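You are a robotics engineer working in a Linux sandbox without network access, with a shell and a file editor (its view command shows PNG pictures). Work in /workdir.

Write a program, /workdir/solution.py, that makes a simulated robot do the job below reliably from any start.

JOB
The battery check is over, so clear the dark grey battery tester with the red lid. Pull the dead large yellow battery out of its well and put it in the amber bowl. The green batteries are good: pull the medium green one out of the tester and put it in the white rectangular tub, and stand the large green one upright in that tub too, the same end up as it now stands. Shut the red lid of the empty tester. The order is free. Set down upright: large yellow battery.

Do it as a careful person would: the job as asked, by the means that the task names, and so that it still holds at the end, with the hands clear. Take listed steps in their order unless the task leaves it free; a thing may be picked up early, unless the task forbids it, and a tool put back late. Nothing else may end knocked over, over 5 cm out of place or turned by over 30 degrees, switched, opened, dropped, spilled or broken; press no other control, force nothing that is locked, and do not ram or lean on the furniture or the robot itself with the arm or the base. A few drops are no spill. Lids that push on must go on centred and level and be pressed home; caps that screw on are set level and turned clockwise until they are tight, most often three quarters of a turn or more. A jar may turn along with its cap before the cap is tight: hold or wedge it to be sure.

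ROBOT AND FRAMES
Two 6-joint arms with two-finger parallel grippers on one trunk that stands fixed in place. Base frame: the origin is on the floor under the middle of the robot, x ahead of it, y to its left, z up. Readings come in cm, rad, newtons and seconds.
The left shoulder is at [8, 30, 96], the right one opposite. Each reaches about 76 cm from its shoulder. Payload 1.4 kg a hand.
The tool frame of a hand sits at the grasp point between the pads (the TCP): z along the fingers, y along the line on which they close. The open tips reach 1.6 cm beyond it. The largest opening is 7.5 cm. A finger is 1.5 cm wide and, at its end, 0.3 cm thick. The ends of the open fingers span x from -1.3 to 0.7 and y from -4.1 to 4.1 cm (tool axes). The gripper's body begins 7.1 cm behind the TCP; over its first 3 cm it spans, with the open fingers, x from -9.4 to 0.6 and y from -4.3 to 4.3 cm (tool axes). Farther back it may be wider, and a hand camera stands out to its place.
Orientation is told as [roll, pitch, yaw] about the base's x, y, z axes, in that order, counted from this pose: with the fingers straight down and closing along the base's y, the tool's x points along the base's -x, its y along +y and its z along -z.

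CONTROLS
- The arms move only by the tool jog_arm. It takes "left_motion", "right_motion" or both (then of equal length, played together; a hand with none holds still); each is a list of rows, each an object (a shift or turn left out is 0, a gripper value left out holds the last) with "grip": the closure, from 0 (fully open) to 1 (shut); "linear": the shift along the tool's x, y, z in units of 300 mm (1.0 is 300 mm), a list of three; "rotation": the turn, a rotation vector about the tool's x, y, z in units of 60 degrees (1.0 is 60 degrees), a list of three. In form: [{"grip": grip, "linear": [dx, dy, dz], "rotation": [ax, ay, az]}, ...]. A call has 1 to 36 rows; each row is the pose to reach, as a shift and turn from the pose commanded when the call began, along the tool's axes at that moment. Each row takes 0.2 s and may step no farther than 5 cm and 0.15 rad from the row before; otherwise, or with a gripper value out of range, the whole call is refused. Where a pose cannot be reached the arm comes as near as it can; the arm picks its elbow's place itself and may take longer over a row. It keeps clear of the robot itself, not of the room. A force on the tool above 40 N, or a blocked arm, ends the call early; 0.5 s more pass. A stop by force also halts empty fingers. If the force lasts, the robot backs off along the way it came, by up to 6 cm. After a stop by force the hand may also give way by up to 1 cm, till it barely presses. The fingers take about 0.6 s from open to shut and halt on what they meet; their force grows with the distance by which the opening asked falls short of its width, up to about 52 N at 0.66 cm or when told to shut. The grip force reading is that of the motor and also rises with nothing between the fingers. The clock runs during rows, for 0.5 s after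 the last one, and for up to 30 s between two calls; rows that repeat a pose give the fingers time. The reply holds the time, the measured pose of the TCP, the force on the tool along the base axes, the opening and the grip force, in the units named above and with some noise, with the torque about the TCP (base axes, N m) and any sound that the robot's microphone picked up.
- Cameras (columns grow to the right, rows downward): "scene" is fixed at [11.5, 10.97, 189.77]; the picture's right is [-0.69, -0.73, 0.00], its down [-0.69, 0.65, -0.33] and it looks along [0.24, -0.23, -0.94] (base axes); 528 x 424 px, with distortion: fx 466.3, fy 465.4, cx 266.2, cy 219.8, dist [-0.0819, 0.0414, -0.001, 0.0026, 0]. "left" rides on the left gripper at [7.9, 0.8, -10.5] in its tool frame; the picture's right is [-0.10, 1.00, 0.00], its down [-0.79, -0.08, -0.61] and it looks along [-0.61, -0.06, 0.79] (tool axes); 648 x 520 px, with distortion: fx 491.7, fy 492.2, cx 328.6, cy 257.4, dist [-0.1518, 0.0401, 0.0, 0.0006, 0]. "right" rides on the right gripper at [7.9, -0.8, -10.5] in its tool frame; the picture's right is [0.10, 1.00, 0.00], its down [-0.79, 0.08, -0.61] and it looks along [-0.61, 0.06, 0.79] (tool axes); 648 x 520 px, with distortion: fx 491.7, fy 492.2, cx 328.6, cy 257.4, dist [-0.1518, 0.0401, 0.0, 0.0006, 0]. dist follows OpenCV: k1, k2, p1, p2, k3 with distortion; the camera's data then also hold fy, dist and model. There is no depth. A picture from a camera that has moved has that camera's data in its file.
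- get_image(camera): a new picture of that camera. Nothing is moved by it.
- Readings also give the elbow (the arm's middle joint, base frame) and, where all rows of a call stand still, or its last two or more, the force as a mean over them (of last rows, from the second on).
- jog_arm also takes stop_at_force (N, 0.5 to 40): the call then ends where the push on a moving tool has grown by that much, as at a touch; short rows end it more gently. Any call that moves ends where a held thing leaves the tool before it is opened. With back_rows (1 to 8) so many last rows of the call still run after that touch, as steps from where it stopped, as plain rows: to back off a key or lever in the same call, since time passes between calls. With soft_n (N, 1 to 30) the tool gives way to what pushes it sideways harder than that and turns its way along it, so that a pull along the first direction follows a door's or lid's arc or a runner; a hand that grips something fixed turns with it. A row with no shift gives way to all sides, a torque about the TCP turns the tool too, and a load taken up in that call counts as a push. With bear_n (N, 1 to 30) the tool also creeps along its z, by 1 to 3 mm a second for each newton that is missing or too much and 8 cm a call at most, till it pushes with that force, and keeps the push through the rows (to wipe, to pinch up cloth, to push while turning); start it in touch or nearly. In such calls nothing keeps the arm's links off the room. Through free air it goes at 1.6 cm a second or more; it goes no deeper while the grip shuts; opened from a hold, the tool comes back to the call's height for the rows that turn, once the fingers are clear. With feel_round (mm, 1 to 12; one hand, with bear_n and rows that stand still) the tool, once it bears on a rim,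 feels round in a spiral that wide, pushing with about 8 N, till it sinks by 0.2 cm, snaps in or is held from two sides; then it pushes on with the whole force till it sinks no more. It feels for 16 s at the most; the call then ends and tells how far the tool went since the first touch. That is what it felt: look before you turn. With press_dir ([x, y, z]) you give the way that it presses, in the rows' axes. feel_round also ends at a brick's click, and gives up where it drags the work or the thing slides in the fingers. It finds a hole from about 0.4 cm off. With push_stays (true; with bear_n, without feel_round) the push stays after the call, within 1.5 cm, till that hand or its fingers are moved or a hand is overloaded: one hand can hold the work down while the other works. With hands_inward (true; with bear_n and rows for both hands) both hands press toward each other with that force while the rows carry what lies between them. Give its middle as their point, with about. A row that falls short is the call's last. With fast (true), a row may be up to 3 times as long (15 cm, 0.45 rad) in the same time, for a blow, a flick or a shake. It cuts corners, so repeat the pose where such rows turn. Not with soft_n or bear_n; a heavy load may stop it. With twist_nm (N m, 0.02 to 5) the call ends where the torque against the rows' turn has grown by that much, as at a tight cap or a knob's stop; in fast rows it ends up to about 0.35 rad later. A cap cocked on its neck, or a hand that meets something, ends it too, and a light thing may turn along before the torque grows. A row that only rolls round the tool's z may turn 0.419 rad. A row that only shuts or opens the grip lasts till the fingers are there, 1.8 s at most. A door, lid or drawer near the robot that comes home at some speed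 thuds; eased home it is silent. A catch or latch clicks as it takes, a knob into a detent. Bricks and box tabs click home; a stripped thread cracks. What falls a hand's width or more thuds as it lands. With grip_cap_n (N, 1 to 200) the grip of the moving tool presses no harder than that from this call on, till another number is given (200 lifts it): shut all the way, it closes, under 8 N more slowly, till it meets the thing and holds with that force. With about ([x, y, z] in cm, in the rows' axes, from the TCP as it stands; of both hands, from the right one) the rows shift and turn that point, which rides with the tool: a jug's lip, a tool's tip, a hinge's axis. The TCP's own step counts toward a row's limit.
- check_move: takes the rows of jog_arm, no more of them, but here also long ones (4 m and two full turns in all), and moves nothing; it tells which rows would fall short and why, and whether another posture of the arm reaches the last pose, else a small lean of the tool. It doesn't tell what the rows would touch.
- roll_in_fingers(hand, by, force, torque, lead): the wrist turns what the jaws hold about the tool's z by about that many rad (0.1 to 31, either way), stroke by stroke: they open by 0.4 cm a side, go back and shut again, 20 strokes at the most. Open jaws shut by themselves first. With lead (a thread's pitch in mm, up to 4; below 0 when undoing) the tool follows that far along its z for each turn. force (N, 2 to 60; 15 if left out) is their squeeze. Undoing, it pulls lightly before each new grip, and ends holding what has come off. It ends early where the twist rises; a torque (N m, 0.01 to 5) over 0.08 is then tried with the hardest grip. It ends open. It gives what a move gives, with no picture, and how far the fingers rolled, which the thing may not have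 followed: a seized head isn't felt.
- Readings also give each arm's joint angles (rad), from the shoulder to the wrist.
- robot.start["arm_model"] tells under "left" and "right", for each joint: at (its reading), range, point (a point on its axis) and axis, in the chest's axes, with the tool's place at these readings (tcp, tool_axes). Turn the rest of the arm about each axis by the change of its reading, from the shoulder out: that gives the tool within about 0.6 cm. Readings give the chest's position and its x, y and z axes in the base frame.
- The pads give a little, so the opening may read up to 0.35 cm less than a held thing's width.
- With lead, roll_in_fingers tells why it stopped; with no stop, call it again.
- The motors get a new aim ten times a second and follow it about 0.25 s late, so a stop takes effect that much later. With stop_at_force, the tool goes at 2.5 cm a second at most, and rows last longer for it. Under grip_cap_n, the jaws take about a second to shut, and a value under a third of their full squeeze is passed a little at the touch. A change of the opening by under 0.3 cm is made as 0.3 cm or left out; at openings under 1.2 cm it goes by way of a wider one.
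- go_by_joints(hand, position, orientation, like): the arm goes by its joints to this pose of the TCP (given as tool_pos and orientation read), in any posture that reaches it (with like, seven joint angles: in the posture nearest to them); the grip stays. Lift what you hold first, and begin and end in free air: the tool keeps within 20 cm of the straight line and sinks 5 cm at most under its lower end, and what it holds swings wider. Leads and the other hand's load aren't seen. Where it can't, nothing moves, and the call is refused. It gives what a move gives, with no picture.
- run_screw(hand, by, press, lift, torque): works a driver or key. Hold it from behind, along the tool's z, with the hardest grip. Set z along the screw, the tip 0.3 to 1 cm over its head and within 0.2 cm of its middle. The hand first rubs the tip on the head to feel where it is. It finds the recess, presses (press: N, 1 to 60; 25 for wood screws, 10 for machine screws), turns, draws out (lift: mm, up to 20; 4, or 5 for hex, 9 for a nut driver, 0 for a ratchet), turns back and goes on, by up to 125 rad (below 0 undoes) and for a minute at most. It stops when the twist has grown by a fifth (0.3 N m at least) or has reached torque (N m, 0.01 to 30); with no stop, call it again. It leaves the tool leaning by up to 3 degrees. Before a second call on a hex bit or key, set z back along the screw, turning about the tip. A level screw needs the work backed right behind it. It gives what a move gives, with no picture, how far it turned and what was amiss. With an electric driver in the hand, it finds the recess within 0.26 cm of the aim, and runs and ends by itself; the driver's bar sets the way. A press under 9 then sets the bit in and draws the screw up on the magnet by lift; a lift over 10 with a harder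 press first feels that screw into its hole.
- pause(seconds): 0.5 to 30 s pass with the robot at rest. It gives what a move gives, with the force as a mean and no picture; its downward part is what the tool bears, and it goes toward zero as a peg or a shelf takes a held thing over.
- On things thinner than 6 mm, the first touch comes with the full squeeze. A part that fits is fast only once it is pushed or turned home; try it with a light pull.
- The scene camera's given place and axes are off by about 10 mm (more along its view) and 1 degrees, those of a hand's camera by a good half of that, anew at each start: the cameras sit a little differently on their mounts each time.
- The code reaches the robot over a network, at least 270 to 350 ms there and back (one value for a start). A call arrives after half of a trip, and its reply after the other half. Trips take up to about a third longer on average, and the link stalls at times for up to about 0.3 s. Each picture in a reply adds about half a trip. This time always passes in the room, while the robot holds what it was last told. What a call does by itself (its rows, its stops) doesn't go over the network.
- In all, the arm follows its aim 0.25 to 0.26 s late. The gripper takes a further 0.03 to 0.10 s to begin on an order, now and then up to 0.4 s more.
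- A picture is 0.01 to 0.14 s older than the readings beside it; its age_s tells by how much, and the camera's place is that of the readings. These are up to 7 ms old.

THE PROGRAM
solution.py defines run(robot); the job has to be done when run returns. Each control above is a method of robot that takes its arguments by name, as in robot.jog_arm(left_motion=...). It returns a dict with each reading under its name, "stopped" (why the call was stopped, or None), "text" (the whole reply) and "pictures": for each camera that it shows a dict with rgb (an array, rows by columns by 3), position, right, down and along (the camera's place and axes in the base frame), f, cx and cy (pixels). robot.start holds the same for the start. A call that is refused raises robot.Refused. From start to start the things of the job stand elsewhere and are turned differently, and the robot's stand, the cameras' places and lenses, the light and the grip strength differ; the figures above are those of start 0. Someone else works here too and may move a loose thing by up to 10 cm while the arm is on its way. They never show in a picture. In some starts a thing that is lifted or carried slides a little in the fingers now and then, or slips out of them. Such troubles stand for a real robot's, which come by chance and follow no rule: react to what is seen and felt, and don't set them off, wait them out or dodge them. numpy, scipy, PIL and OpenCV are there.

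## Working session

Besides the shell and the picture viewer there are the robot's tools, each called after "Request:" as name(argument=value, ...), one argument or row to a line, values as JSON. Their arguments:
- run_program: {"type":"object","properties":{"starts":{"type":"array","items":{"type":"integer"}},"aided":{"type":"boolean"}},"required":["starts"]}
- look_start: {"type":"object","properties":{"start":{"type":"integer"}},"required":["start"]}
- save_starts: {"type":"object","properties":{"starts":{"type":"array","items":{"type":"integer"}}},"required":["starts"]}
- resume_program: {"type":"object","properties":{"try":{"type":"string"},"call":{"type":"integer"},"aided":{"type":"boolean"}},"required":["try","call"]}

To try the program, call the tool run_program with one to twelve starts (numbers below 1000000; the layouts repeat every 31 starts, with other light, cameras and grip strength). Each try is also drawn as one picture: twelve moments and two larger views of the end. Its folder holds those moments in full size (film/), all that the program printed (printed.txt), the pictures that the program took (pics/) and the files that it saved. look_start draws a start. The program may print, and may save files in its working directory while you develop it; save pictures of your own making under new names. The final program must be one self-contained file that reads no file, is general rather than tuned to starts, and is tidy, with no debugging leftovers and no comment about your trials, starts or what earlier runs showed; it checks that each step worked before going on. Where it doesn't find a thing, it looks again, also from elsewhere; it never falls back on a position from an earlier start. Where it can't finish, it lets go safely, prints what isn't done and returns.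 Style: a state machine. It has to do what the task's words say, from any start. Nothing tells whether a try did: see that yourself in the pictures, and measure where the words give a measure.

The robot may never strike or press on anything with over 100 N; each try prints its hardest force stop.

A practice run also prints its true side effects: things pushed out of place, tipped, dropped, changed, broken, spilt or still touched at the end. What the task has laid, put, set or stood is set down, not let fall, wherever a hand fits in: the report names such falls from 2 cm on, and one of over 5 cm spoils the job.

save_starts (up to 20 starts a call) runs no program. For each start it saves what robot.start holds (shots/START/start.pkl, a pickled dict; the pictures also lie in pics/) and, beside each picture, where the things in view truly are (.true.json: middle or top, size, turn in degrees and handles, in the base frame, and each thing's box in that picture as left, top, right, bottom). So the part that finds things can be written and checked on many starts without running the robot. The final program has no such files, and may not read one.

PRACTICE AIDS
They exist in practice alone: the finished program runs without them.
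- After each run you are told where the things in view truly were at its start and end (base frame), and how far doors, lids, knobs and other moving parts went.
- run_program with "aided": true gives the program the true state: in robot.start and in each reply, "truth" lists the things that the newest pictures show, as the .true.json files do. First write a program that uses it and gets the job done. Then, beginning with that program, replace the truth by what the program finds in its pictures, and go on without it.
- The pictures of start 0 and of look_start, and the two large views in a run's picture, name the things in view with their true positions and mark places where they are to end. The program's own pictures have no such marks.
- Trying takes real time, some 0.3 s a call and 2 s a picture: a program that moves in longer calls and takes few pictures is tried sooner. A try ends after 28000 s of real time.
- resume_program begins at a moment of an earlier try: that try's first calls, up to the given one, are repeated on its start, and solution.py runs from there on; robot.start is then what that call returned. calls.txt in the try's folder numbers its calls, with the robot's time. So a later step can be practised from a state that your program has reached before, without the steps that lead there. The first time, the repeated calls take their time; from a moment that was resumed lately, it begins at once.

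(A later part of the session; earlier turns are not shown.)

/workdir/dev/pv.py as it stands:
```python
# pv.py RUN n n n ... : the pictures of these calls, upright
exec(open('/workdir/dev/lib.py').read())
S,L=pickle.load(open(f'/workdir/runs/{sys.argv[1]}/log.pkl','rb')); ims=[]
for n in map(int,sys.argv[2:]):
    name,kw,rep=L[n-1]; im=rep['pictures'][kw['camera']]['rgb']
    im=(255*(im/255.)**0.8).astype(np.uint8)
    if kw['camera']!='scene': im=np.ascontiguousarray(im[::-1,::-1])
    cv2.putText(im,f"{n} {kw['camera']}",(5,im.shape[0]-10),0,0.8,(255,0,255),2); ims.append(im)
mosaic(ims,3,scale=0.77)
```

Request:
run_program(
  starts=[94,95,96,128,98,99,142,116],
  aided=true,
)

```text
start 94: the program ran to its end; ended at 741 s after 331 calls; force stops 0; side effects: d cell1 on the floor; d cell1 was dropped, not set down; large battery was let fall 93 cm into its place; picture: runs/066_start94/film.png
truly, at the start (base frame, cm): large battery middle [67.0, 18.4, 95.6], turned -90.0 degrees; amber bowl middle [66.9, 36.1, 93.6], turned -91.0 degrees; medium battery middle [67.0, 14.2, 96.2], turned -90.0 degrees; battery tub middle [58.6, -10.3, 93.4], turned 84.0 degrees; large battery middle [49.9, 5.0, 94.4], turned -103.0 degrees; battery tester lid middle [70.4, 15.0, 101.3], turned to 100.0 degrees (shut 0.0, open 100.0); battery tester middle [66.2, 15.0, 95.0], turned -90.0 degrees; headlamp head middle [61.0, -53.9, 95.0], turned to 0.0 degrees (shut 0.0, open 60.0); headlamp switch middle [61.7, -54.0, 98.2], slid to -0.0 (shut 0.0, open 0.2); headlamp middle [65.4, -54.4, 95.8], turned -96.0 degrees; led candle middle [75.6, -12.7, 99.3], turned 60.0 degrees; headlamp band middle [69.0, -60.7, 93.1], its own corners [[63.3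, -58.0, 91.5], [64.1, -50.4, 91.5], [64.1, -50.4, 94.7], [63.3, -58.0, 94.7]], 18% lying open; led candle middle [74.1, 52.4, 99.4], turned 10.0 degrees; bunch of bananas middle [77.8, -37.6, 107.7], turned -90.0 degrees; banana stand middle [80.2, -35.8, 106.5], turned -90.0 degrees; led candle middle [74.4, -53.5, 100.6], turned 110.0 degrees
truly, at the end (base frame, cm): large battery middle [66.6, 36.3, 95.0], turned -69.0 degrees; amber bowl middle [66.9, 36.1, 93.6], turned -91.0 degrees; medium battery middle [73.3, 2.4, 92.7], turned -105.0 degrees; battery tub middle [58.6, -10.3, 93.4], turned 84.0 degrees; battery tester lid middle [67.4, 15.3, 99.2], turned to -0.0 degrees (shut 0.0, open 100.0); headlamp switch middle [61.7, -54.0, 98.2], slid to -0.0 (shut 0.0, open 0.2); headlamp head middle [61.0, -53.9, 95.0], turned to 0.0 degrees (shut 0.0, open 60.0); headlamp middle [65.4, -54.4, 95.8], turned -96.0 degrees; tail cap middle [60.5, -70.7, 107.2], turned -160.0 degrees; short flashlight switch middle [59.9, -68.9, 95.8], slid to -0.0 (shut 0.0, open 0.2); short flashlight middle [60.5, -70.7, 98.8], turned -160.0 degrees
truly, parts that move: battery tester lid turns from 0 (shut) to 100 (open) degrees: 100 at the start, -0 to 100 on the way, -0 at the end; headlamp head turns from 0 (shut) to 60 (open) degrees: 0 at the start, 0 to 0 on the way, 0 at the end; headlamp switch slides from 0 (shut) to 2 (open) mm: -0 at the start, -0 to -0 on the way, -0 at the end; short flashlight switch slides from 0 (shut) to 2 (open) mm: -0 at the start, -0 to -0 on the way, -0 at the end; tap lever turns from 0 (shut) to 35 (open) degrees: 0 at the start, 0 to 0 on the way, 0 at the end; soap pump head slides from 0 (shut) to 14 (open) mm: -0 at the start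, -0 to -0 on the way, -0 at the end; two-way radio four key slides from 0 (shut) to 1 (open) mm: -0 at the start, -0 to -0 on the way, -0 at the end; two-way radio one key slides from 0 (shut) to 1 (open) mm: -0 at the start, -0 to -0 on the way, -0 at the end
carry: staged drop
search: the large green battery was not found
search: the large green battery was not found
search: the large green battery was not found
search: the large green battery was not found
search: the large green battery was not found
carry: staged drop
carry: staged drop
reach: the medium green battery has moved
choose: no hand can take the medium green battery
choose: no hand can take the medium green battery
choose: no hand can take the medium green battery
choose: no hand can take the medium green battery
choose: no hand can take the medium green battery
Not done: the large green battery is not set down upright in the tub; the medium green battery is not set down in the tub

start 95: the program ran to its end; ended at 1220 s after 515 calls; force stops 0; side effects: none; picture: runs/066_start95/film.png
truly, at the start (base frame, cm): large battery middle [67.0, 18.4, 95.6], turned -90.0 degrees; amber bowl middle [57.0, 40.9, 93.6], turned -159.0 degrees; medium battery middle [67.0, 14.2, 96.2], turned -90.0 degrees; battery tub middle [58.0, -15.6, 93.4], turned -20.0 degrees; large battery middle [54.0, 14.0, 94.4], turned 87.0 degrees; battery tester lid middle [70.4, 15.0, 101.3], turned to 100.0 degrees (shut 0.0, open 100.0); battery tester middle [66.2, 15.0, 95.0], turned -90.0 degrees; headlamp head middle [61.0, -53.9, 95.0], turned to 0.0 degrees (shut 0.0, open 60.0); headlamp middle [65.4, -54.4, 95.8], turned -96.0 degrees; led candle middle [75.6, -12.7, 99.3], turned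 60.0 degrees; led candle middle [74.1, 52.4, 99.4], turned 10.0 degrees; headlamp band middle [69.0, -60.7, 93.1], its own corners [[63.3, -58.0, 91.5], [64.1, -50.4, 91.5], [64.1, -50.4, 94.7], [63.3, -58.0, 94.7]], 18% lying open; bunch of bananas middle [77.8, -37.6, 107.7], turned -90.0 degrees; banana stand middle [80.2, -35.8, 106.5], turned -90.0 degrees; led candle middle [74.4, -53.5, 100.6], turned 110.0 degrees
truly, at the end (base frame, cm): large battery middle [62.5, 28.1, 93.1], turned 2.0 degrees; amber bowl middle [57.0, 40.9, 93.6], turned -159.0 degrees; medium battery middle [55.3, -12.6, 93.1], turned -102.0 degrees; battery tub middle [58.0, -15.6, 93.4], turned -20.0 degrees; large battery middle [62.7, -15.2, 94.8], turned 82.0 degrees; battery tester lid middle [67.3, 15.2, 99.2], turned to -0.0 degrees (shut 0.0, open 100.0); headlamp switch middle [61.7, -54.0, 98.2], slid to -0.0 (shut 0.0, open 0.2); headlamp head middle [61.0, -53.9, 95.0], turned to 0.0 degrees (shut 0.0, open 60.0); tail cap middle [60.5, -70.7, 107.2], turned -160.0 degrees
truly, parts that move: battery tester lid turns from 0 (shut) to 100 (open) degrees: 100 at the start, -0 to 100 on the way, -0 at the end; headlamp head turns from 0 (shut) to 60 (open) degrees: 0 at the start, 0 to 0 on the way, 0 at the end; two-way radio talk key slides from 0 (shut) to 2 (open) mm: -0 at the start, -0 to -0 on the way, -0 at the end; two-way radio power knob turns from 0 (shut) to 240 (open) degrees: 0 at the start, 0 to 0 on the way, 0 at the end; tap lever turns from 0 (shut) to 35 (open) degrees: 0 at the start, 0 to 0 on the way, 0 at the end; headlamp switch slides from 0 (shut) to 2 (open) mm: -0 at the start, -0 to -0 on the way, -0 at the end; short flashlight switch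 slides from 0 (shut) to 2 (open) mm: -0 at the start, -0 to -0 on the way, -0 at the end; two-way radio seven key slides from 0 (shut) to 1 (open) mm: -0 at the start, -0 to -0 on the way, -0 at the end
carry: staged drop
examine: the large yellow battery is not where it was
examine: the large yellow battery is not where it was
examine: the large yellow battery is not where it was
aim: the large yellow battery is not where it was
examine: the large yellow battery is not where it was
examine: the large yellow battery is not where it was
examine: the large yellow battery is not where it was
examine: the large yellow battery is not where it was
examine: the large yellow battery is not where it was
examine: the large yellow battery is not where it was
examine: the large yellow battery is not where it was
aim: the large yellow battery is not where it was
aim: the large yellow battery is not where it was
examine: the large yellow battery is not where it was
examine: the large yellow battery is not where it was
examine: the large yellow battery is not where it was
examine: the large yellow battery is not where it was
examine: the large yellow battery is not where it was
examine: the large yellow battery is not where it was
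carry: staged drop
Not done: the large yellow battery is not set down upright in the bowl

start 96: the program ran to its end; ended at 723 s after 387 calls; force stops 0; side effects: none; picture: runs/066_start96/film.png
truly, at the start (base frame, cm): large battery middle [67.0, 18.4, 95.6], turned -90.0 degrees; amber bowl middle [60.0, 37.0, 93.6], turned 85.0 degrees; medium battery middle [67.0, 14.2, 96.2], turned -90.0 degrees; battery tub middle [60.8, -12.8, 93.4], turned -81.0 degrees; large battery middle [54.0, 11.7, 94.4], turned -51.0 degrees; battery tester lid middle [70.4, 15.0, 101.3], turned to 100.0 degrees (shut 0.0, open 100.0); battery tester middle [66.2, 15.0, 95.0], turned -90.0 degrees; headlamp head middle [61.0, -53.9, 95.0], turned to 0.0 degrees (shut 0.0, open 60.0); headlamp middle [65.4, -54.4, 95.8], turned -96.0 degrees; led candle middle [75.6, -12.7, 99.3], turned 60.0 degrees; led candle middle [74.1, 52.4, 99.4], turned 10.0 degrees; headlamp band middle [69.0, -60.7, 93.1], its own corners [[63.3, -58.0, 91.5], [64.1, -50.4, 91.5], [64.1, -50.4, 94.7], [63.3, -58.0, 94.7]], 18% lying open; bunch of bananas middle [77.8, -37.6, 107.7], turned -90.0 degrees; banana stand middle [80.2, -35.8, 106.5], turned -90.0 degrees
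truly, at the end (base frame, cm): large battery middle [61.0, 37.0, 95.0], turned -69.0 degrees; amber bowl middle [60.0, 37.0, 93.6], turned 85.0 degrees; medium battery middle [61.4, -14.5, 93.1], turned -77.0 degrees; battery tub middle [61.2, -13.8, 93.4], turned -82.0 degrees; large battery middle [60.7, -8.5, 94.8], turned -134.0 degrees; battery tester lid middle [67.4, 15.1, 99.2], turned to -0.0 degrees (shut 0.0, open 100.0); headlamp switch middle [61.7, -54.0, 98.2], slid to -0.0 (shut 0.0, open 0.2); headlamp head middle [61.0, -53.9, 95.0], turned to 0.0 degrees (shut 0.0, open 60.0); tail cap middle [60.5, -70.7, 107.2], turned -160.0 degrees; short flashlight switch middle [59.9, -68.9, 95.8], slid to -0.0 (shut 0.0, open 0.2); headlamp middle [65.4, -54.4, 95.8], turned -96.0 degrees
truly, parts that move: battery tester lid turns from 0 (shut) to 100 (open) degrees: 100 at the start, -0 to 100 on the way, -0 at the end; headlamp head turns from 0 (shut) to 60 (open) degrees: 0 at the start, 0 to 0 on the way, 0 at the end; short flashlight switch slides from 0 (shut) to 2 (open) mm: -0 at the start, -0 to -0 on the way, -0 at the end; headlamp switch slides from 0 (shut) to 2 (open) mm: -0 at the start, -0 to -0 on the way, -0 at the end; two-way radio power knob turns from 0 (shut) to 240 (open) degrees: 0 at the start, 0 to 0 on the way, 0 at the end; two-way radio talk key slides from 0 (shut) to 2 (open) mm: -0 at the start, -0 to -0 on the way, -0 at the end; tap lever turns from 0 (shut) to 35 (open) degrees: 0 at the start, 0 to 0 on the way, 0 at the end; two-way radio weather key slides from 0 (shut) to 2 (open) mm: -0 at the start, -0 to -0 on the way, -0 at the end
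carry: staged drop
carry: the left arm stopped: stopped in row 5 (left hand): the held thing left the tool; the commanded pose is now the measured one
carry: staged drop
reach: the medium green battery has moved
The job is done.

start 128: the program ran to its end; ended at 514 s after 258 calls; force stops 0; side effects: none; picture: runs/066_start128/film.png
truly, at the start (base frame, cm): large battery middle [67.0, 18.4, 95.6], turned -90.0 degrees; amber bowl middle [65.9, 33.1, 93.6], turned -92.0 degrees; medium battery middle [67.0, 14.2, 96.2], turned -90.0 degrees; battery tub middle [60.2, -13.8, 93.4], turned 73.0 degrees; large battery middle [55.6, 10.9, 94.4], turned 31.0 degrees; battery tester lid middle [70.4, 15.0, 101.3], turned to 100.0 degrees (shut 0.0, open 100.0); battery tester middle [66.2, 15.0, 95.0], turned -90.0 degrees; led candle middle [75.6, -12.7, 99.3], turned 60.0 degrees; led candle middle [74.1, 52.4, 99.4], turned 10.0 degrees; bunch of bananas middle [77.8, -37.6, 107.7], turned -90.0 degrees; banana stand middle [80.2, -35.8, 106.5], turned -90.0 degrees
truly, at the end (base frame, cm): large battery middle [62.6, 24.2, 93.1], turned 68.0 degrees; amber bowl middle [65.9, 33.2, 93.6], turned -92.0 degrees; medium battery middle [59.4, -17.1, 93.1], turned -84.0 degrees; battery tub middle [60.3, -13.8, 93.4], turned 73.0 degrees; large battery middle [60.5, -9.2, 94.8], turned -62.0 degrees; battery tester lid middle [67.4, 15.1, 99.2], turned to -0.0 degrees (shut 0.0, open 100.0); headlamp switch middle [61.7, -54.0, 98.2], slid to -0.0 (shut 0.0, open 0.2); headlamp head middle [61.0, -53.9, 95.0], turned to 0.0 degrees (shut 0.0, open 60.0); tail cap middle [60.5, -70.7, 107.2], turned -160.0 degrees; short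 flashlight switch middle [59.9, -68.9, 95.8], slid to -0.0 (shut 0.0, open 0.2)
truly, parts that move: battery tester lid turns from 0 (shut) to 100 (open) degrees: 100 at the start, -0 to 100 on the way, -0 at the end; two-way radio weather key slides from 0 (shut) to 2 (open) mm: -0 at the start, -0 to -0 on the way, -0 at the end; two-way radio power knob turns from 0 (shut) to 240 (open) degrees: 0 at the start, 0 to 0 on the way, 0 at the end; two-way radio three key slides from 0 (shut) to 1 (open) mm: -0 at the start, -0 to -0 on the way, -0 at the end; two-way radio six key slides from 0 (shut) to 1 (open) mm: -0 at the start, -0 to -0 on the way, -0 at the end; two-way radio nine key slides from 0 (shut) to 1 (open) mm: -0 at the start, -0 to -0 on the way, -0 at the end; two-way radio clear key slides from 0 (shut) to 1 (open) mm: -0 at the start, -0 to -0 on the way, -0 at the end; two-way radio zero key slides from 0 (shut) to 1 (open) mm: -0 at the start, -0 to -0 on the way, -0 at the end
carry: staged drop
carry: staged drop
close: the fingers did not close on the large yellow battery alone
aim: the large yellow battery is not where it was
aim: the large yellow battery is not where it was
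choose: no hand can take the large yellow battery
choose: no hand can take the large yellow battery
choose: no hand can take the large yellow battery
choose: no hand can take the large yellow battery
choose: no hand can take the large yellow battery
carry: staged drop
Not done: the large yellow battery is not set down upright in the bowl

start 98: the program ran to its end; ended at 1398 s after 647 calls; force stops 0; side effects: none; picture: runs/066_start98/film.png
truly, at the start (base frame, cm): large battery middle [67.0, 8.4, 95.6], turned -90.0 degrees; amber bowl middle [54.7, 30.0, 93.6], turned 12.0 degrees; medium battery middle [67.0, 4.2, 96.2], turned -90.0 degrees; battery tub middle [57.2, -17.0, 93.4], turned 136.0 degrees; large battery middle [50.0, 3.9, 94.4], turned -118.0 degrees; battery tester lid middle [70.4, 5.0, 101.3], turned to 100.0 degrees (shut 0.0, open 100.0); led candle middle [75.6, -22.7, 99.3], turned 60.0 degrees; battery tester middle [66.2, 5.0, 95.0], turned -90.0 degrees
truly, at the end (base frame, cm): large battery middle [55.9, 28.6, 95.0], turned -80.0 degrees; amber bowl middle [54.7, 30.0, 93.6], turned 12.0 degrees; medium battery middle [64.6, -15.9, 93.1], turned -68.0 degrees; battery tub middle [61.9, -16.6, 93.4], turned 155.0 degrees; large battery middle [57.3, -13.7, 94.8], turned 76.0 degrees; battery tester lid middle [68.7, 7.7, 99.2], turned to -0.0 degrees (shut 0.0, open 100.0); headlamp switch middle [61.7, -64.0, 98.2], slid to -0.0 (shut 0.0, open 0.2); headlamp head middle [61.0, -63.9, 95.0], turned to 0.0 degrees (shut 0.0, open 60.0)
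truly, parts that move: battery tester lid turns from 0 (shut) to 100 (open) degrees: 100 at the start, -0 to 100 on the way, -0 at the end; headlamp switch slides from 0 (shut) to 2 (open) mm: -0 at the start, -0 to -0 on the way, -0 at the end; headlamp head turns from 0 (shut) to 60 (open) degrees: 0 at the start, 0 to 0 on the way, 0 at the end; two-way radio power knob turns from 0 (shut) to 240 (open) degrees: 0 at the start, 0 to 0 on the way, 0 at the end; two-way radio weather key slides from 0 (shut) to 2 (open) mm: -0 at the start, -0 to -0 on the way, -0 at the end; two-way radio eight key slides from 0 (shut) to 1 (open) mm: -0 at the start, -0 to -0 on the way, -0 at the end; two-way radio one key slides from 0 (shut) to 1 (open) mm: -0 at the start, -0 to -0 on the way, -0 at the end; two-way radio four key slides from 0 (shut) to 1 (open) mm: -0 at the start, -0 to -0 on the way, -0 at the end
carry: staged drop
carry: staged drop
carry: the right arm stopped: stopped in row 6 (right hand): the held thing left the tool; the commanded pose is now the measured one
reach: something is in the way of the fingers
reach: the medium green battery has moved
reach: the medium green battery has moved
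reach: the medium green battery has moved
reach: the medium green battery has moved
reach: the medium green battery has moved
aim: the medium green battery is not where it was
aim: the medium green battery is not where it was
aim: the medium green battery is not where it was
reach: the medium green battery has moved
close: the fingers did not close on the medium green battery alone
aim: the medium green battery is not where it was
aim: the medium green battery is not where it was
The job is done.

start 99: the program ran to its end; ended at 322 s after 173 calls; force stops 0; side effects: none; picture: runs/066_start99/film.png
truly, at the start (base frame, cm): large battery middle [67.0, 18.4, 95.6], turned -90.0 degrees; amber bowl middle [55.7, 35.9, 93.6], turned 161.0 degrees; medium battery middle [67.0, 14.2, 96.2], turned -90.0 degrees; battery tub middle [55.5, -17.0, 93.4], turned -39.0 degrees; large battery middle [48.6, 14.5, 94.4], turned 44.0 degrees; battery tester lid middle [70.4, 15.0, 101.3], turned to 100.0 degrees (shut 0.0, open 100.0); headlamp head middle [61.0, -53.9, 95.0], turned to 0.0 degrees (shut 0.0, open 60.0); headlamp middle [65.4, -54.4, 95.8], turned -96.0 degrees; battery tester middle [66.2, 15.0, 95.0], turned -90.0 degrees; led candle middle [75.6, -12.7, 99.3], turned 60.0 degrees; headlamp band middle [69.0, -60.7, 93.1], its own corners [[63.3, -58.0, 91.5], [64.1, -50.4, 91.5], [64.1, -50.4, 94.7], [63.3, -58.0, 94.7]], 18% lying open; bunch of bananas middle [77.8, -37.6, 107.7], turned -90.0 degrees; banana stand middle [80.2, -35.8, 106.5], turned -90.0 degrees
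truly, at the end (base frame, cm): large battery middle [56.5, 35.2, 95.0], turned -73.0 degrees; amber bowl middle [55.7, 35.9, 93.6], turned 161.0 degrees; medium battery middle [52.5, -14.5, 93.1], turned 151.0 degrees; battery tub middle [55.4, -17.2, 93.4], turned -38.0 degrees; large battery middle [59.0, -18.8, 94.8], turned 10.0 degrees; battery tester lid middle [67.3, 15.2, 99.2], turned to -0.0 degrees (shut 0.0, open 100.0); headlamp switch middle [61.7, -54.0, 98.2], slid to -0.0 (shut 0.0, open 0.2); headlamp head middle [61.0, -53.9, 95.0], turned to 0.0 degrees (shut 0.0, open 60.0)
truly, parts that move: battery tester lid turns from 0 (shut) to 100 (open) degrees: 100 at the start, -0 to 100 on the way, -0 at the end; headlamp head turns from 0 (shut) to 60 (open) degrees: 0 at the start, 0 to 0 on the way, 0 at the end; two-way radio talk key slides from 0 (shut) to 2 (open) mm: -0 at the start, -0 to -0 on the way, -0 at the end; two-way radio power knob turns from 0 (shut) to 240 (open) degrees: 0 at the start, 0 to 0 on the way, 0 at the end; two-way radio weather key slides from 0 (shut) to 2 (open) mm: -0 at the start, -0 to -0 on the way, -0 at the end; two-way radio one key slides from 0 (shut) to 1 (open) mm: -0 at the start, -0 to -0 on the way, -0 at the end; two-way radio four key slides from 0 (shut) to 1 (open) mm: -0 at the start, -0 to -0 on the way, -0 at the end; two-way radio eight key slides from 0 (shut) to 1 (open) mm: -0 at the start, -0 to -0 on the way, -0 at the end
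carry: staged drop
The job is done.

start 142: the program ran to its end; ended at 489 s after 266 calls; force stops 0; side effects: large battery was let fall 4 cm into its place; picture: runs/066_start142/film.png
truly, at the start (base frame, cm): large battery middle [57.0, 8.4, 95.6], turned -90.0 degrees; amber bowl middle [57.1, 23.2, 93.6], turned -3.0 degrees; medium battery middle [57.0, 4.2, 96.2], turned -90.0 degrees; battery tub middle [42.8, -17.9, 93.4], turned -86.0 degrees; large battery middle [45.4, 2.7, 94.4], turned -80.0 degrees; battery tester lid middle [60.4, 5.0, 101.3], turned to 100.0 degrees (shut 0.0, open 100.0); battery tester middle [56.2, 5.0, 95.0], turned -90.0 degrees; led candle middle [64.1, 42.4, 99.4], turned 10.0 degrees; led candle middle [65.6, -22.7, 99.3], turned 60.0 degrees; bunch of bananas middle [67.8, -47.6, 107.7], turned -90.0 degrees
truly, at the end (base frame, cm): large battery middle [57.5, 22.3, 95.0], turned 29.0 degrees; amber bowl middle [57.1, 23.1, 93.6], turned -3.0 degrees; medium battery middle [42.4, -14.1, 93.1], turned -164.0 degrees; battery tub middle [42.8, -17.9, 93.4], turned -86.0 degrees; large battery middle [43.9, -22.4, 94.8], turned 178.0 degrees; battery tester lid middle [57.6, 5.1, 99.2], turned to -0.0 degrees (shut 0.0, open 100.0); headlamp switch middle [51.7, -64.0, 98.2], slid to -0.0 (shut 0.0, open 0.2); headlamp head middle [51.0, -63.9, 95.0], turned to 0.0 degrees (shut 0.0, open 60.0); headlamp middle [55.4, -64.4, 95.8], turned -96.0 degrees; led candle middle [64.1, 42.4, 99.4], turned 10.0 degrees; bunch of bananas middle [67.8, -47.6, 107.7], turned -90.0 degrees; led candle middle [64.4, -63.5, 100.6], turned 110.0 degrees
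truly, parts that move: battery tester lid turns from 0 (shut) to 100 (open) degrees: 100 at the start, -0 to 100 on the way, -0 at the end; headlamp switch slides from 0 (shut) to 2 (open) mm: -0 at the start, -0 to -0 on the way, -0 at the end; headlamp head turns from 0 (shut) to 60 (open) degrees: 0 at the start, 0 to 0 on the way, 0 at the end; two-way radio weather key slides from 0 (shut) to 2 (open) mm: -0 at the start, -0 to -0 on the way, -0 at the end; two-way radio four key slides from 0 (shut) to 1 (open) mm: -0 at the start, -0 to -0 on the way, -0 at the end; tap lever turns from 0 (shut) to 35 (open) degrees: 0 at the start, 0 to 0 on the way, 0 at the end; soap pump head slides from 0 (shut) to 14 (open) mm: -0 at the start, -0 to -0 on the way, -0 at the end; short flashlight switch slides from 0 (shut) to 2 (open) mm: -0 at the start, -0 to -0 on the way, -0 at the end
carry: staged drop
carry: staged drop
carry: staged drop
The job is done.

start 116: the program ran to its end; ended at 386 s after 210 calls; force stops 0; side effects: none; picture: runs/066_start116/film.png
truly, at the start (base frame, cm): large battery middle [52.0, 13.4, 95.6], turned -90.0 degrees; amber bowl middle [51.6, 28.3, 93.6], turned 89.0 degrees; medium battery middle [52.0, 9.2, 96.2], turned -90.0 degrees; battery tub middle [44.2, -8.8, 93.4], turned 91.0 degrees; large battery middle [36.3, 16.3, 94.4], turned 145.0 degrees; battery tester lid middle [55.4, 10.0, 101.3], turned to 100.0 degrees (shut 0.0, open 100.0); battery tester middle [51.2, 10.0, 95.0], turned -90.0 degrees; led candle middle [59.1, 47.4, 99.4], turned 10.0 degrees; headlamp band middle [54.0, -65.7, 93.1], its own corners [[48.3, -63.0, 91.5], [49.1, -55.4, 91.5], [49.1, -55.4, 94.7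], [48.3, -63.0, 94.7]], 18% lying open; bunch of bananas middle [62.8, -42.6, 107.7], turned -90.0 degrees; banana stand middle [65.2, -40.8, 106.5], turned -90.0 degrees
truly, at the end (base frame, cm): large battery middle [53.0, 27.8, 95.0], turned -81.0 degrees; amber bowl middle [51.6, 28.3, 93.6], turned 89.0 degrees; medium battery middle [45.8, -13.4, 93.1], turned 82.0 degrees; battery tub middle [44.3, -8.9, 93.4], turned 91.0 degrees; large battery middle [44.5, -5.3, 94.8], turned 127.0 degrees; battery tester lid middle [52.6, 10.2, 99.2], turned to -0.0 degrees (shut 0.0, open 100.0); headlamp switch middle [46.7, -59.0, 98.2], slid to -0.0 (shut 0.0, open 0.2); headlamp head middle [46.0, -58.9, 95.0], turned to 0.0 degrees (shut 0.0, open 60.0); headlamp middle [50.4, -59.4, 95.8], turned -96.0 degrees; led candle middle [59.1, 47.4, 99.4], turned 10.0 degrees; led candle middle [59.4, -58.5, 100.6], turned 110.0 degrees; bunch of bananas middle [62.8, -42.6, 107.7], turned -90.0 degrees; headlamp band middle [54.0, -65.7, 93.1], its own corners [[48.3, -63.0, 91.5], [49.1, -55.4, 91.5], [49.1, -55.4, 94.7], [48.3, -63.0, 94.7]], 18% lying open; short flashlight middle [45.5, -75.7, 98.8], turned -160.0 degrees; banana stand middle [65.2, -40.8, 106.5], turned -90.0 degrees; battery tester middle [51.1, 10.2, 95.0], turned -87.0 degrees
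truly, parts that move: battery tester lid turns from 0 (shut) to 100 (open) degrees: 100 at the start, -0 to 100 on the way, -0 at the end; headlamp head turns from 0 (shut) to 60 (open) degrees: 0 at the start, 0 to 0 on the way, 0 at the end; short flashlight switch slides from 0 (shut) to 2 (open) mm: -0 at the start, -0 to -0 on the way, -0 at the end; headlamp switch slides from 0 (shut) to 2 (open) mm: -0 at the start, -0 to -0 on the way, -0 at the end; two-way radio weather key slides from 0 (shut) to 2 (open) mm: -0 at the start, -0 to -0 on the way, -0 at the end; tap lever turns from 0 (shut) to 35 (open) degrees: 0 at the start, 0 to 0 on the way, 0 at the end; soap pump head slides from 0 (shut) to 14 (open) mm: -0 at the start, -0 to -0 on the way, -0 at the end; two-way radio talk key slides from 0 (shut) to 2 (open) mm: -0 at the start, -0 to -0 on the way, -0 at the end
carry: staged drop
carry: staged drop
The job is done.
```

```bash
cd /workdir; awk '/staged drop large yellow/{f=1} f' runs/066_start95/log.txt | grep -v "read=\|find_\|== \(recover\|survey\|calibrate\|choose\)" | cut -c1-170 | head -75
```

```text
!! staged drop large yellow battery [ 62.49  20.62 103.13]
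!! SETBACK carry staged drop
[88] pic scene large[62.6, 20.4, 97.0]
== search large yellow battery 
[89] pic scene 
     patches []
[91] pic left 
     fit [69.85 14.71 91.24] up=[-0. -0.  1.] f=0.85 
     fit [62.4  19.99 97.03] up=[0.   0.01 1.  ] f=0.84 
     fit [61.67 20.18 96.38] up=[ 0.04 -0.01 -1.  ] f=0.66 
     fit [61.84 20.14 97.43] up=[-0.03  0.01  1.  ] f=0.78 
     fit [64.44 20.14 95.47] up=[ 0.54 -0.84 -0.03] f=0.31 
     fit [62.34 19.99 95.74] up=[-0.96  0.28  0.03] f=0.39 
     fit [64.67 20.77 95.35] up=[0.27 0.96 0.01] f=0.48 
     fit [63.8  19.56 95.5 ] up=[ 0.96 -0.27 -0.01] f=0.46 
     fit [61.94 20.1  96.51] up=[ 0.71 -0.2   0.68] f=0.39 
     fit [62.85 19.93 96.78] up=[0.03 0.   1.  ] f=0.69 
     fit [61.6  20.18 97.41] up=[-0.18  0.04  0.98] f=0.73 
     fit [62.4  20.   97.15] up=[ 0.21 -0.06  0.98] f=0.63 
[93] pic left 
     fit [61.82 19.6  96.32] up=[ 0.03 -0.01 -1.  ] f=0.68 
     fit [61.97 19.64 97.4 ] up=[-0.03  0.02  1.  ] f=0.79 
     fit [63.71 19.89 95.79] up=[ 0.07 -1.    0.02] f=0.56 
     fit [64.15 18.39 95.63] up=[ 0.   -1.    0.02] f=0.37 
     fit [63.94 21.12 95.63] up=[-0.07  1.   -0.02] f=0.61 
     fit [64.46 19.73 95.15] up=[-1.   -0.06  0.02] f=0.43 
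     fit [60.52 17.92 97.  ] up=[-0.43 -0.67  0.6 ] f=0.29 
     fit [60.26 19.5  96.43] up=[-0.82 -0.03  0.57] f=0.00 
     fit [62.08 19.61 96.36] up=[0.76 0.06 0.65] f=0.47 
     fit [61.45 19.6  97.47] up=[-0.26  0.01  0.97] f=0.65 
[96] pic right 
     fit [64.38 21.79 95.11] up=[ 0.01  0.   -1.  ] f=0.63 
     fit [64.76 22.17 96.17] up=[-0.01  0.    1.  ] f=0.76 
     fit [72.66 28.53 93.09] up=[ 0.78 -0.63  0.04] f=0.39 
     fit [71.59 30.51 92.85] up=[-0.97  0.21  0.13] f=0.45 
     fit [69.72 26.63 93.35] up=[-0.75 -0.66  0.04] f=0.43 
     fit [71.41 26.77 93.27] up=[ 0.11 -0.99 -0.01] f=0.33 
     fit [68.36 25.64 95.58] up=[-0.2  -0.3   0.93] f=0.36 
     fit [64.93 22.31 95.07] up=[0.47 0.45 0.76] f=0.62 
     fit [64.37 21.83 95.8 ] up=[0.16 0.21 0.96] f=0.76 
     fit [64.33 21.79 95.83] up=[0.17 0.21 0.96] f=0.84 
[99] pic left 
     fit [61.44 20.18 96.43] up=[ 0.04 -0.01 -1.  ] f=0.68 
     fit [61.64 20.13 97.46] up=[-0.02  0.01  1.  ] f=0.78 
     fit [64.53 19.46 95.7 ] up=[-0.28 -0.96 -0.  ] f=0.49 
     fit [64.7  20.68 95.37] up=[ 0.27  0.96 -0.  ] f=0.51 
     fit [62.22 19.95 95.92] up=[-0.96  0.28  0.06] f=0.46 
     fit [63.53 19.55 95.64] up=[ 0.96 -0.28  0.01] f=0.46 
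     fit [59.31 20.72 96.77] up=[-0.71  0.19 -0.68] f=0.44 
     fit [62.68 19.9  96.82] up=[0.04 0.01 1.  ] f=0.74 
     fit [61.81 20.09 97.21] up=[-0.17  0.04  0.98] f=0.69 
     fit [62.48 19.94 96.92] up=[0.01 0.01 1.  ] f=0.81 
     end_evidence 0.55
== examine large yellow battery 
[101] pic left 
     fit [61.39 20.14 97.62] up=[-0.04  0.01  1.  ] f=0.83 
     end_evidence 0.54
!! SETBACK examine the large yellow battery is not where it was
[103] pic scene 
== search large yellow battery 
[104] pic scene 
     patches []
[106] pic left 
     fit [69.78 14.71 91.23] up=[-0.01 -0.01  1.  ] f=0.81 
     fit [65.34 18.37 95.44] up=[-0.03  0.    1.  ] f=0.48 
     fit [61.56 20.84 96.48] up=[ 0.05 -0.02 -1.  ] f=0.66 
     fit [61.6  20.79 97.61] up=[-0.04  0.02  1.  ] f=0.71 
     fit [62.41 20.13 95.51] up=[ 0.76 -0.65  0.05] f=0.38 
     fit [63.48 19.45 95.62] up=[-0.65 -0.76 -0.02] f=0.47 
     fit [62.99 18.26 95.61] up=[-0.55 -0.83 -0.02] f=0.55 
     fit [61.59 20.84 95.43] up=[-0.76  0.65 -0.03] f=0.43 
     fit [60.13 21.92 97.08] up=[ 0.48 -0.41  0.77] f=0.41 
     fit [60.19 21.77 96.66] up=[-0.69  0.44  0.58] f=0.00 
     fit [62.57 20.07 96.91] up=[-0.01 -0.02  1.  ] f=0.67 
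     fit [60.34 21.76 96.83] up=[-0.29  0.21  0.93] f=0.43 
```

```bash
cd /workdir && grep "^== aim\|!!\|large\[\|rake" runs/066_start95/log.txt | sed -n 4,50p | cut -c1-190; python3 dev/pv.py 066_start95 91 93 101; python3 -c "
import cv2; a=cv2.imread('/workdir/v/a.png'); cv2.imwrite('/workdir/v/b.png',a)"
```

```text
[42] pic right large[62.4, -15.5, 100.5]t2
[43] pic scene large[62.4, -15.5, 100.4]t2
[58] pic right large[62.7, -15.2, 94.8]
== aim large yellow battery top o4.0 ru0 push None left t 60 tilt 60 yaw -11 slope 0 skew 0 at [67.03 17.89 95.65] up [0. 0. 1.]
[79] pic left large[67.0, 18.6, 98.0]t1 lid[70.1, 15.2, 101.3]a100.0 medium[66.7, 14.3, 96.2] tester[65.9, 15.1, 95.0]
!! staged drop large yellow battery [ 62.49  20.62 103.13]
!! SETBACK carry staged drop
[88] pic scene large[62.6, 20.4, 97.0]
!! SETBACK examine the large yellow battery is not where it was
!! SETBACK examine the large yellow battery is not where it was
!! SETBACK examine the large yellow battery is not where it was
== aim large yellow battery top o5.8 ru0 push None left t 55 tilt 55 yaw -8 slope 0 skew 0 at [64.91 21.74 96.47] up [0. 0. 1.]
== aim large yellow battery top o5.8 ru0 push None left t 52 tilt 52 yaw -10 slope 0 skew 0 at [62.78 20.19 96.81] up [0. 0. 1.]
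!! SETBACK aim the large yellow battery is not where it was
!! SETBACK examine the large yellow battery is not where it was
!! SETBACK examine the large yellow battery is not where it was
!! SETBACK examine the large yellow battery is not where it was
!! SETBACK examine the large yellow battery is not where it was
!! SETBACK examine the large yellow battery is not where it was
!! SETBACK examine the large yellow battery is not where it was
!! SETBACK examine the large yellow battery is not where it was
== aim large yellow battery top o5.8 ru0 push None left t 55 tilt 55 yaw -8 slope 0 skew 0 at [64.82 21.63 96.55] up [0. 0. 1.]
!! SETBACK aim the large yellow battery is not where it was
== aim large yellow battery top o5.8 ru0 push None left t 55 tilt 55 yaw -8 slope 0 skew 0 at [64.86 21.63 96.57] up [0. 0. 1.]
!! SETBACK aim the large yellow battery is not where it was
!! SETBACK examine the large yellow battery is not where it was
!! SETBACK examine the large yellow battery is not where it was
!! SETBACK examine the large yellow battery is not where it was
!! SETBACK examine the large yellow battery is not where it was
!! SETBACK examine the large yellow battery is not where it was
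!! SETBACK examine the large yellow battery is not where it was
== aim medium green battery top o3.9 ru0 push None left t 58 tilt 58 yaw -15 slope 0 skew 0 at [66.76 13.86 96.2 ] up [0. 0. 1.]
[315] pic left large[62.7, 20.4, 97.1]t1
[320] pic left large[62.7, 20.7, 97.1]t7
[324] pic left large[62.7, 20.6, 97.1]t5
[330] pic left large[62.5, 28.1, 93.1]t90 lid[70.0, 15.3, 101.3]a100.0 medium[66.8, 14.3, 99.0] tester[65.7, 15.1, 95.0]
!! staged drop medium green battery [ 58.82   4.41 100.85]
!! SETBACK carry staged drop
     plan ('medium green battery', ('left', 'rake', 10.0))
== aim medium green battery rake o0.0 ru1.0 push [-0.24 -0.97  0.  ] left t 169 tilt 55 yaw -25 slope 45 skew 39 at [65.81  2.58 92.65] up [ 0.97 -0.24  0.08]
== rake medium green battery 
     plan ('medium green battery', ('left', 'rake', 9.8))
== aim medium green battery rake o0.0 ru1.0 push [ 0.16  0.99 -0.  ] left t -178 tilt 60 yaw -28 slope 49 skew 37 at [64.16 -1.4  92.7 ] up [ 0.99 -0.16  0.03]
== rake medium green battery 
     plan ('medium green battery', ('left', 'rake', 10.6))
== aim medium green battery rake o0.0 ru1.0 push [-0.61 -0.8   0.  ] left t 164 tilt 55 yaw -25 slope 55 skew 37 at [65.86  2.16 92.62] up [ 0.79 -0.6   0.05]
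== rake medium green battery 
```

View /workdir/v/b.png

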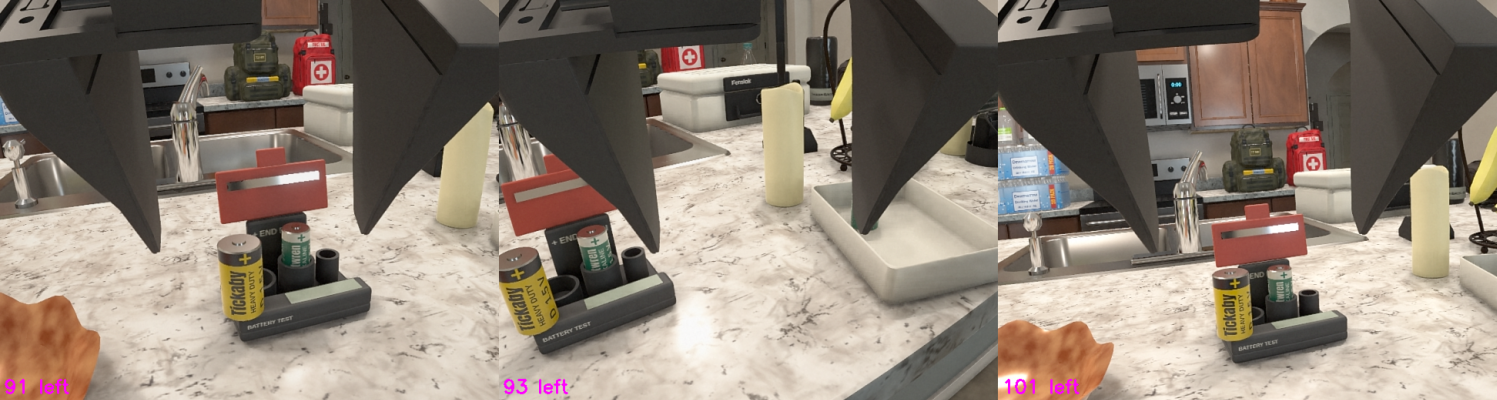

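```bash
cd /workdir && f() { awk '/^\[/{n=$1} /^== aim|^!!|pic.*(large|medium)\[|^== lower/{print (substr($0,1,1)=="["?"":n),$0}' runs/$1/log.txt | sed 's/ battery//; s/ru0 push None //; s/lid\[.*a100.0//; s/tester\[[^]]*\]//' | cut -c1-175; }; f 066_start95 | tail -22; echo; f 066_start128 | sed -n '/drop large yellow/,/drop medium/p'; echo; f 066_start94 | sed -n '/drop large green/,$p' | grep -v "not found" | head -40
```

```text
 [330] pic left large[62.5, 28.1, 93.1]t90  medium[66.8, 14.3, 99.0] 
[332] !! staged drop medium green [ 58.82   4.41 100.85]
[334] !! SETBACK carry staged drop
 [339] pic scene medium[65.3, 3.5, 92.7]t90
[342] == aim medium green rake o0.0 ru1.0 push [-0.24 -0.97  0.  ] left t 169 tilt 55 yaw -25 slope 45 skew 39 at [65.81  2.58 92.65] up [ 0.97 -0.24  0.08]
 [356] pic scene medium[64.6, -0.3, 92.6]t90
[360] == aim medium green rake o0.0 ru1.0 push [ 0.16  0.99 -0.  ] left t -178 tilt 60 yaw -28 slope 49 skew 37 at [64.16 -1.4  92.7 ] up [ 0.99 -0.16  0.03]
 [375] pic scene medium[66.0, 3.2, 92.6]t90
[378] == aim medium green rake o0.0 ru1.0 push [-0.61 -0.8   0.  ] left t 164 tilt 55 yaw -25 slope 55 skew 37 at [65.86  2.16 92.62] up [ 0.79 -0.6   0.05]
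 [394] pic scene medium[63.5, 1.0, 92.6]t90
[397] == aim medium green rake o0.0 ru1.0 push [-0.61 -0.79  0.  ] left t 149 tilt 55 yaw -27 slope 45 skew 26 at [63.61  0.17 92.78] up [ 0.79 -0.61  0.06]
 [412] pic scene medium[61.4, -2.1, 92.6]t90
[416] == aim medium green rake o0.0 ru1.0 push [ 0.58  0.81 -0.  ] left t 164 tilt 55 yaw -31 slope -45 skew 33 at [60.98 -3.23 92.65] up [ 0.81 -0.58  0.02]
 [431] pic scene medium[63.8, 0.8, 92.6]t90
[434] == aim medium green rake o0.0 ru1.0 push [-0.62 -0.79  0.  ] left t 173 tilt 60 yaw -28 slope -49 skew 33 at [63.32 -0.09 92.75] up [ 0.79 -0.62  0.04]
 [449] pic scene medium[61.9, -2.5, 92.6]t90
[452] == aim medium green side o4.1 right t 143 tilt 53 yaw 0 slope -3 skew 18 at [61.6  -3.58 92.72] up [ 0.96 -0.27  0.02]
 [468] pic right medium[61.8, -2.6, 95.4]t90
 [471] pic right medium[54.9, -12.3, 99.3]t99
 [472] pic scene medium[54.8, -12.4, 99.3]t99
[472] == lower medium green place [ 54.49 -13.88  91.8 ] axis [ 0.96 -0.21 -0.17] c1.2 True held [ 0.06 -0.    0.93] [-0.59 -0.    0.81]
 [484] pic right medium[55.3, -12.6, 93.1]t90

[113] !! staged drop large yellow [ 64.49  22.31 100.07]
[115] !! SETBACK carry staged drop
 [120] pic scene bowl[65.9, 33.2, 93.6] large[61.0, 22.4, 94.7]t132  medium[66.7, 14.2, 96.2]
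[125] == aim large yellow side o5.6 left t -112 tilt 67 yaw 37 slope 59 skew 17 at [61.23 22.72 95.13] up [-0.35  0.64 -0.69]
[137] !! SETBACK close the fingers did not close on the large yellow alone
 [142] pic scene large[62.6, 24.2, 93.1]t90  medium[66.8, 14.2, 96.2]
[142] == aim large yellow ends o7.5 left t -122 tilt 61 yaw 4 slope -36 skew 82 at [60.55 22.89 94.49] up [-0.35  0.63 -0.69]
[145] !! SETBACK aim the large yellow is not where it was
[151] == aim large yellow side o5.4 left t -44 tilt 48 yaw -32 slope 4 skew 13 at [63.51 24.92 93.16] up [-0.92  0.38 -0.05]
[154] !! SETBACK aim the large yellow is not where it was
[167] !! SETBACK choose no hand can take the large yellow
[169] !! SETBACK choose no hand can take the large yellow
[170] !! SETBACK choose no hand can take the large yellow
[171] !! SETBACK choose no hand can take the large yellow
[172] !! SETBACK choose no hand can take the large yellow
[173] == aim medium green top o3.9 left t 55 tilt 55 yaw -14 slope 0 skew 0 at [67.77 14.79 96.2 ] up [0. 0. 1.]
 [190] pic left medium[66.5, 14.4, 98.6]t2 
[192] !! staged drop medium green [57.03  5.65 99.67]

[39] !! staged drop large green [ 45.81   1.87 100.46]
[41] !! SETBACK carry staged drop
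 [46] pic scene large[30.9, 14.0, 3.0]
[191] == aim large yellow top o4.0 left t 58 tilt 58 yaw -12 slope 0 skew 0 at [62.97 17.87 95.65] up [0. 0. 1.]
 [209] pic left large[67.2, 18.6, 98.2]t1  medium[66.7, 14.4, 96.2] 
[211] !! staged drop large yellow [ 59.28  20.8  100.44]
[213] !! SETBACK carry staged drop
 [218] pic scene large[65.1, 19.3, 97.2]
[223] == aim large yellow top o5.8 left t 58 tilt 58 yaw -11 slope 0 skew 0 at [59.77 19.31 97.91] up [0. 0. 1.]
 [242] pic left large[65.1, 19.3, 99.9]
 [245] pic left large[66.3, 36.2, 100.4]t2
[246] == lower large yellow place [61.59 36.66 92.1 ] axis [-0. -0.  1.] c0.1 True held [1.4  0.05 1.3 ] [-0.82  0.01 -0.57]
 [257] pic left large[66.6, 36.3, 95.0]
[257] == aim medium green top o3.9 left t 55 tilt 55 yaw -16 slope 0 skew 0 at [62.74 14.08 95.92] up [0. 0. 1.]
 [280] pic left medium[66.8, 14.5, 98.9] 
[282] !! staged drop medium green [58.27  6.1  99.75]
[284] !! SETBACK carry staged drop
 [289] pic scene medium[66.8, 4.6, 92.7]t90
[292] == aim medium green side o4.6 left t 142 tilt 55 yaw -24 slope 10 skew 12 at [63.16  4.04 92.68] up [ 0.94 -0.34  0.08]
 [300] pic left medium[73.3, 2.4, 92.7]t90
[300] !! SETBACK reach the medium green has moved
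[305] !! SETBACK choose no hand can take the medium green
[306] !! SETBACK choose no hand can take the medium green
[307] !! SETBACK choose no hand can take the medium green
[308] !! SETBACK choose no hand can take the medium green
[309] !! SETBACK choose no hand can take the medium green
```

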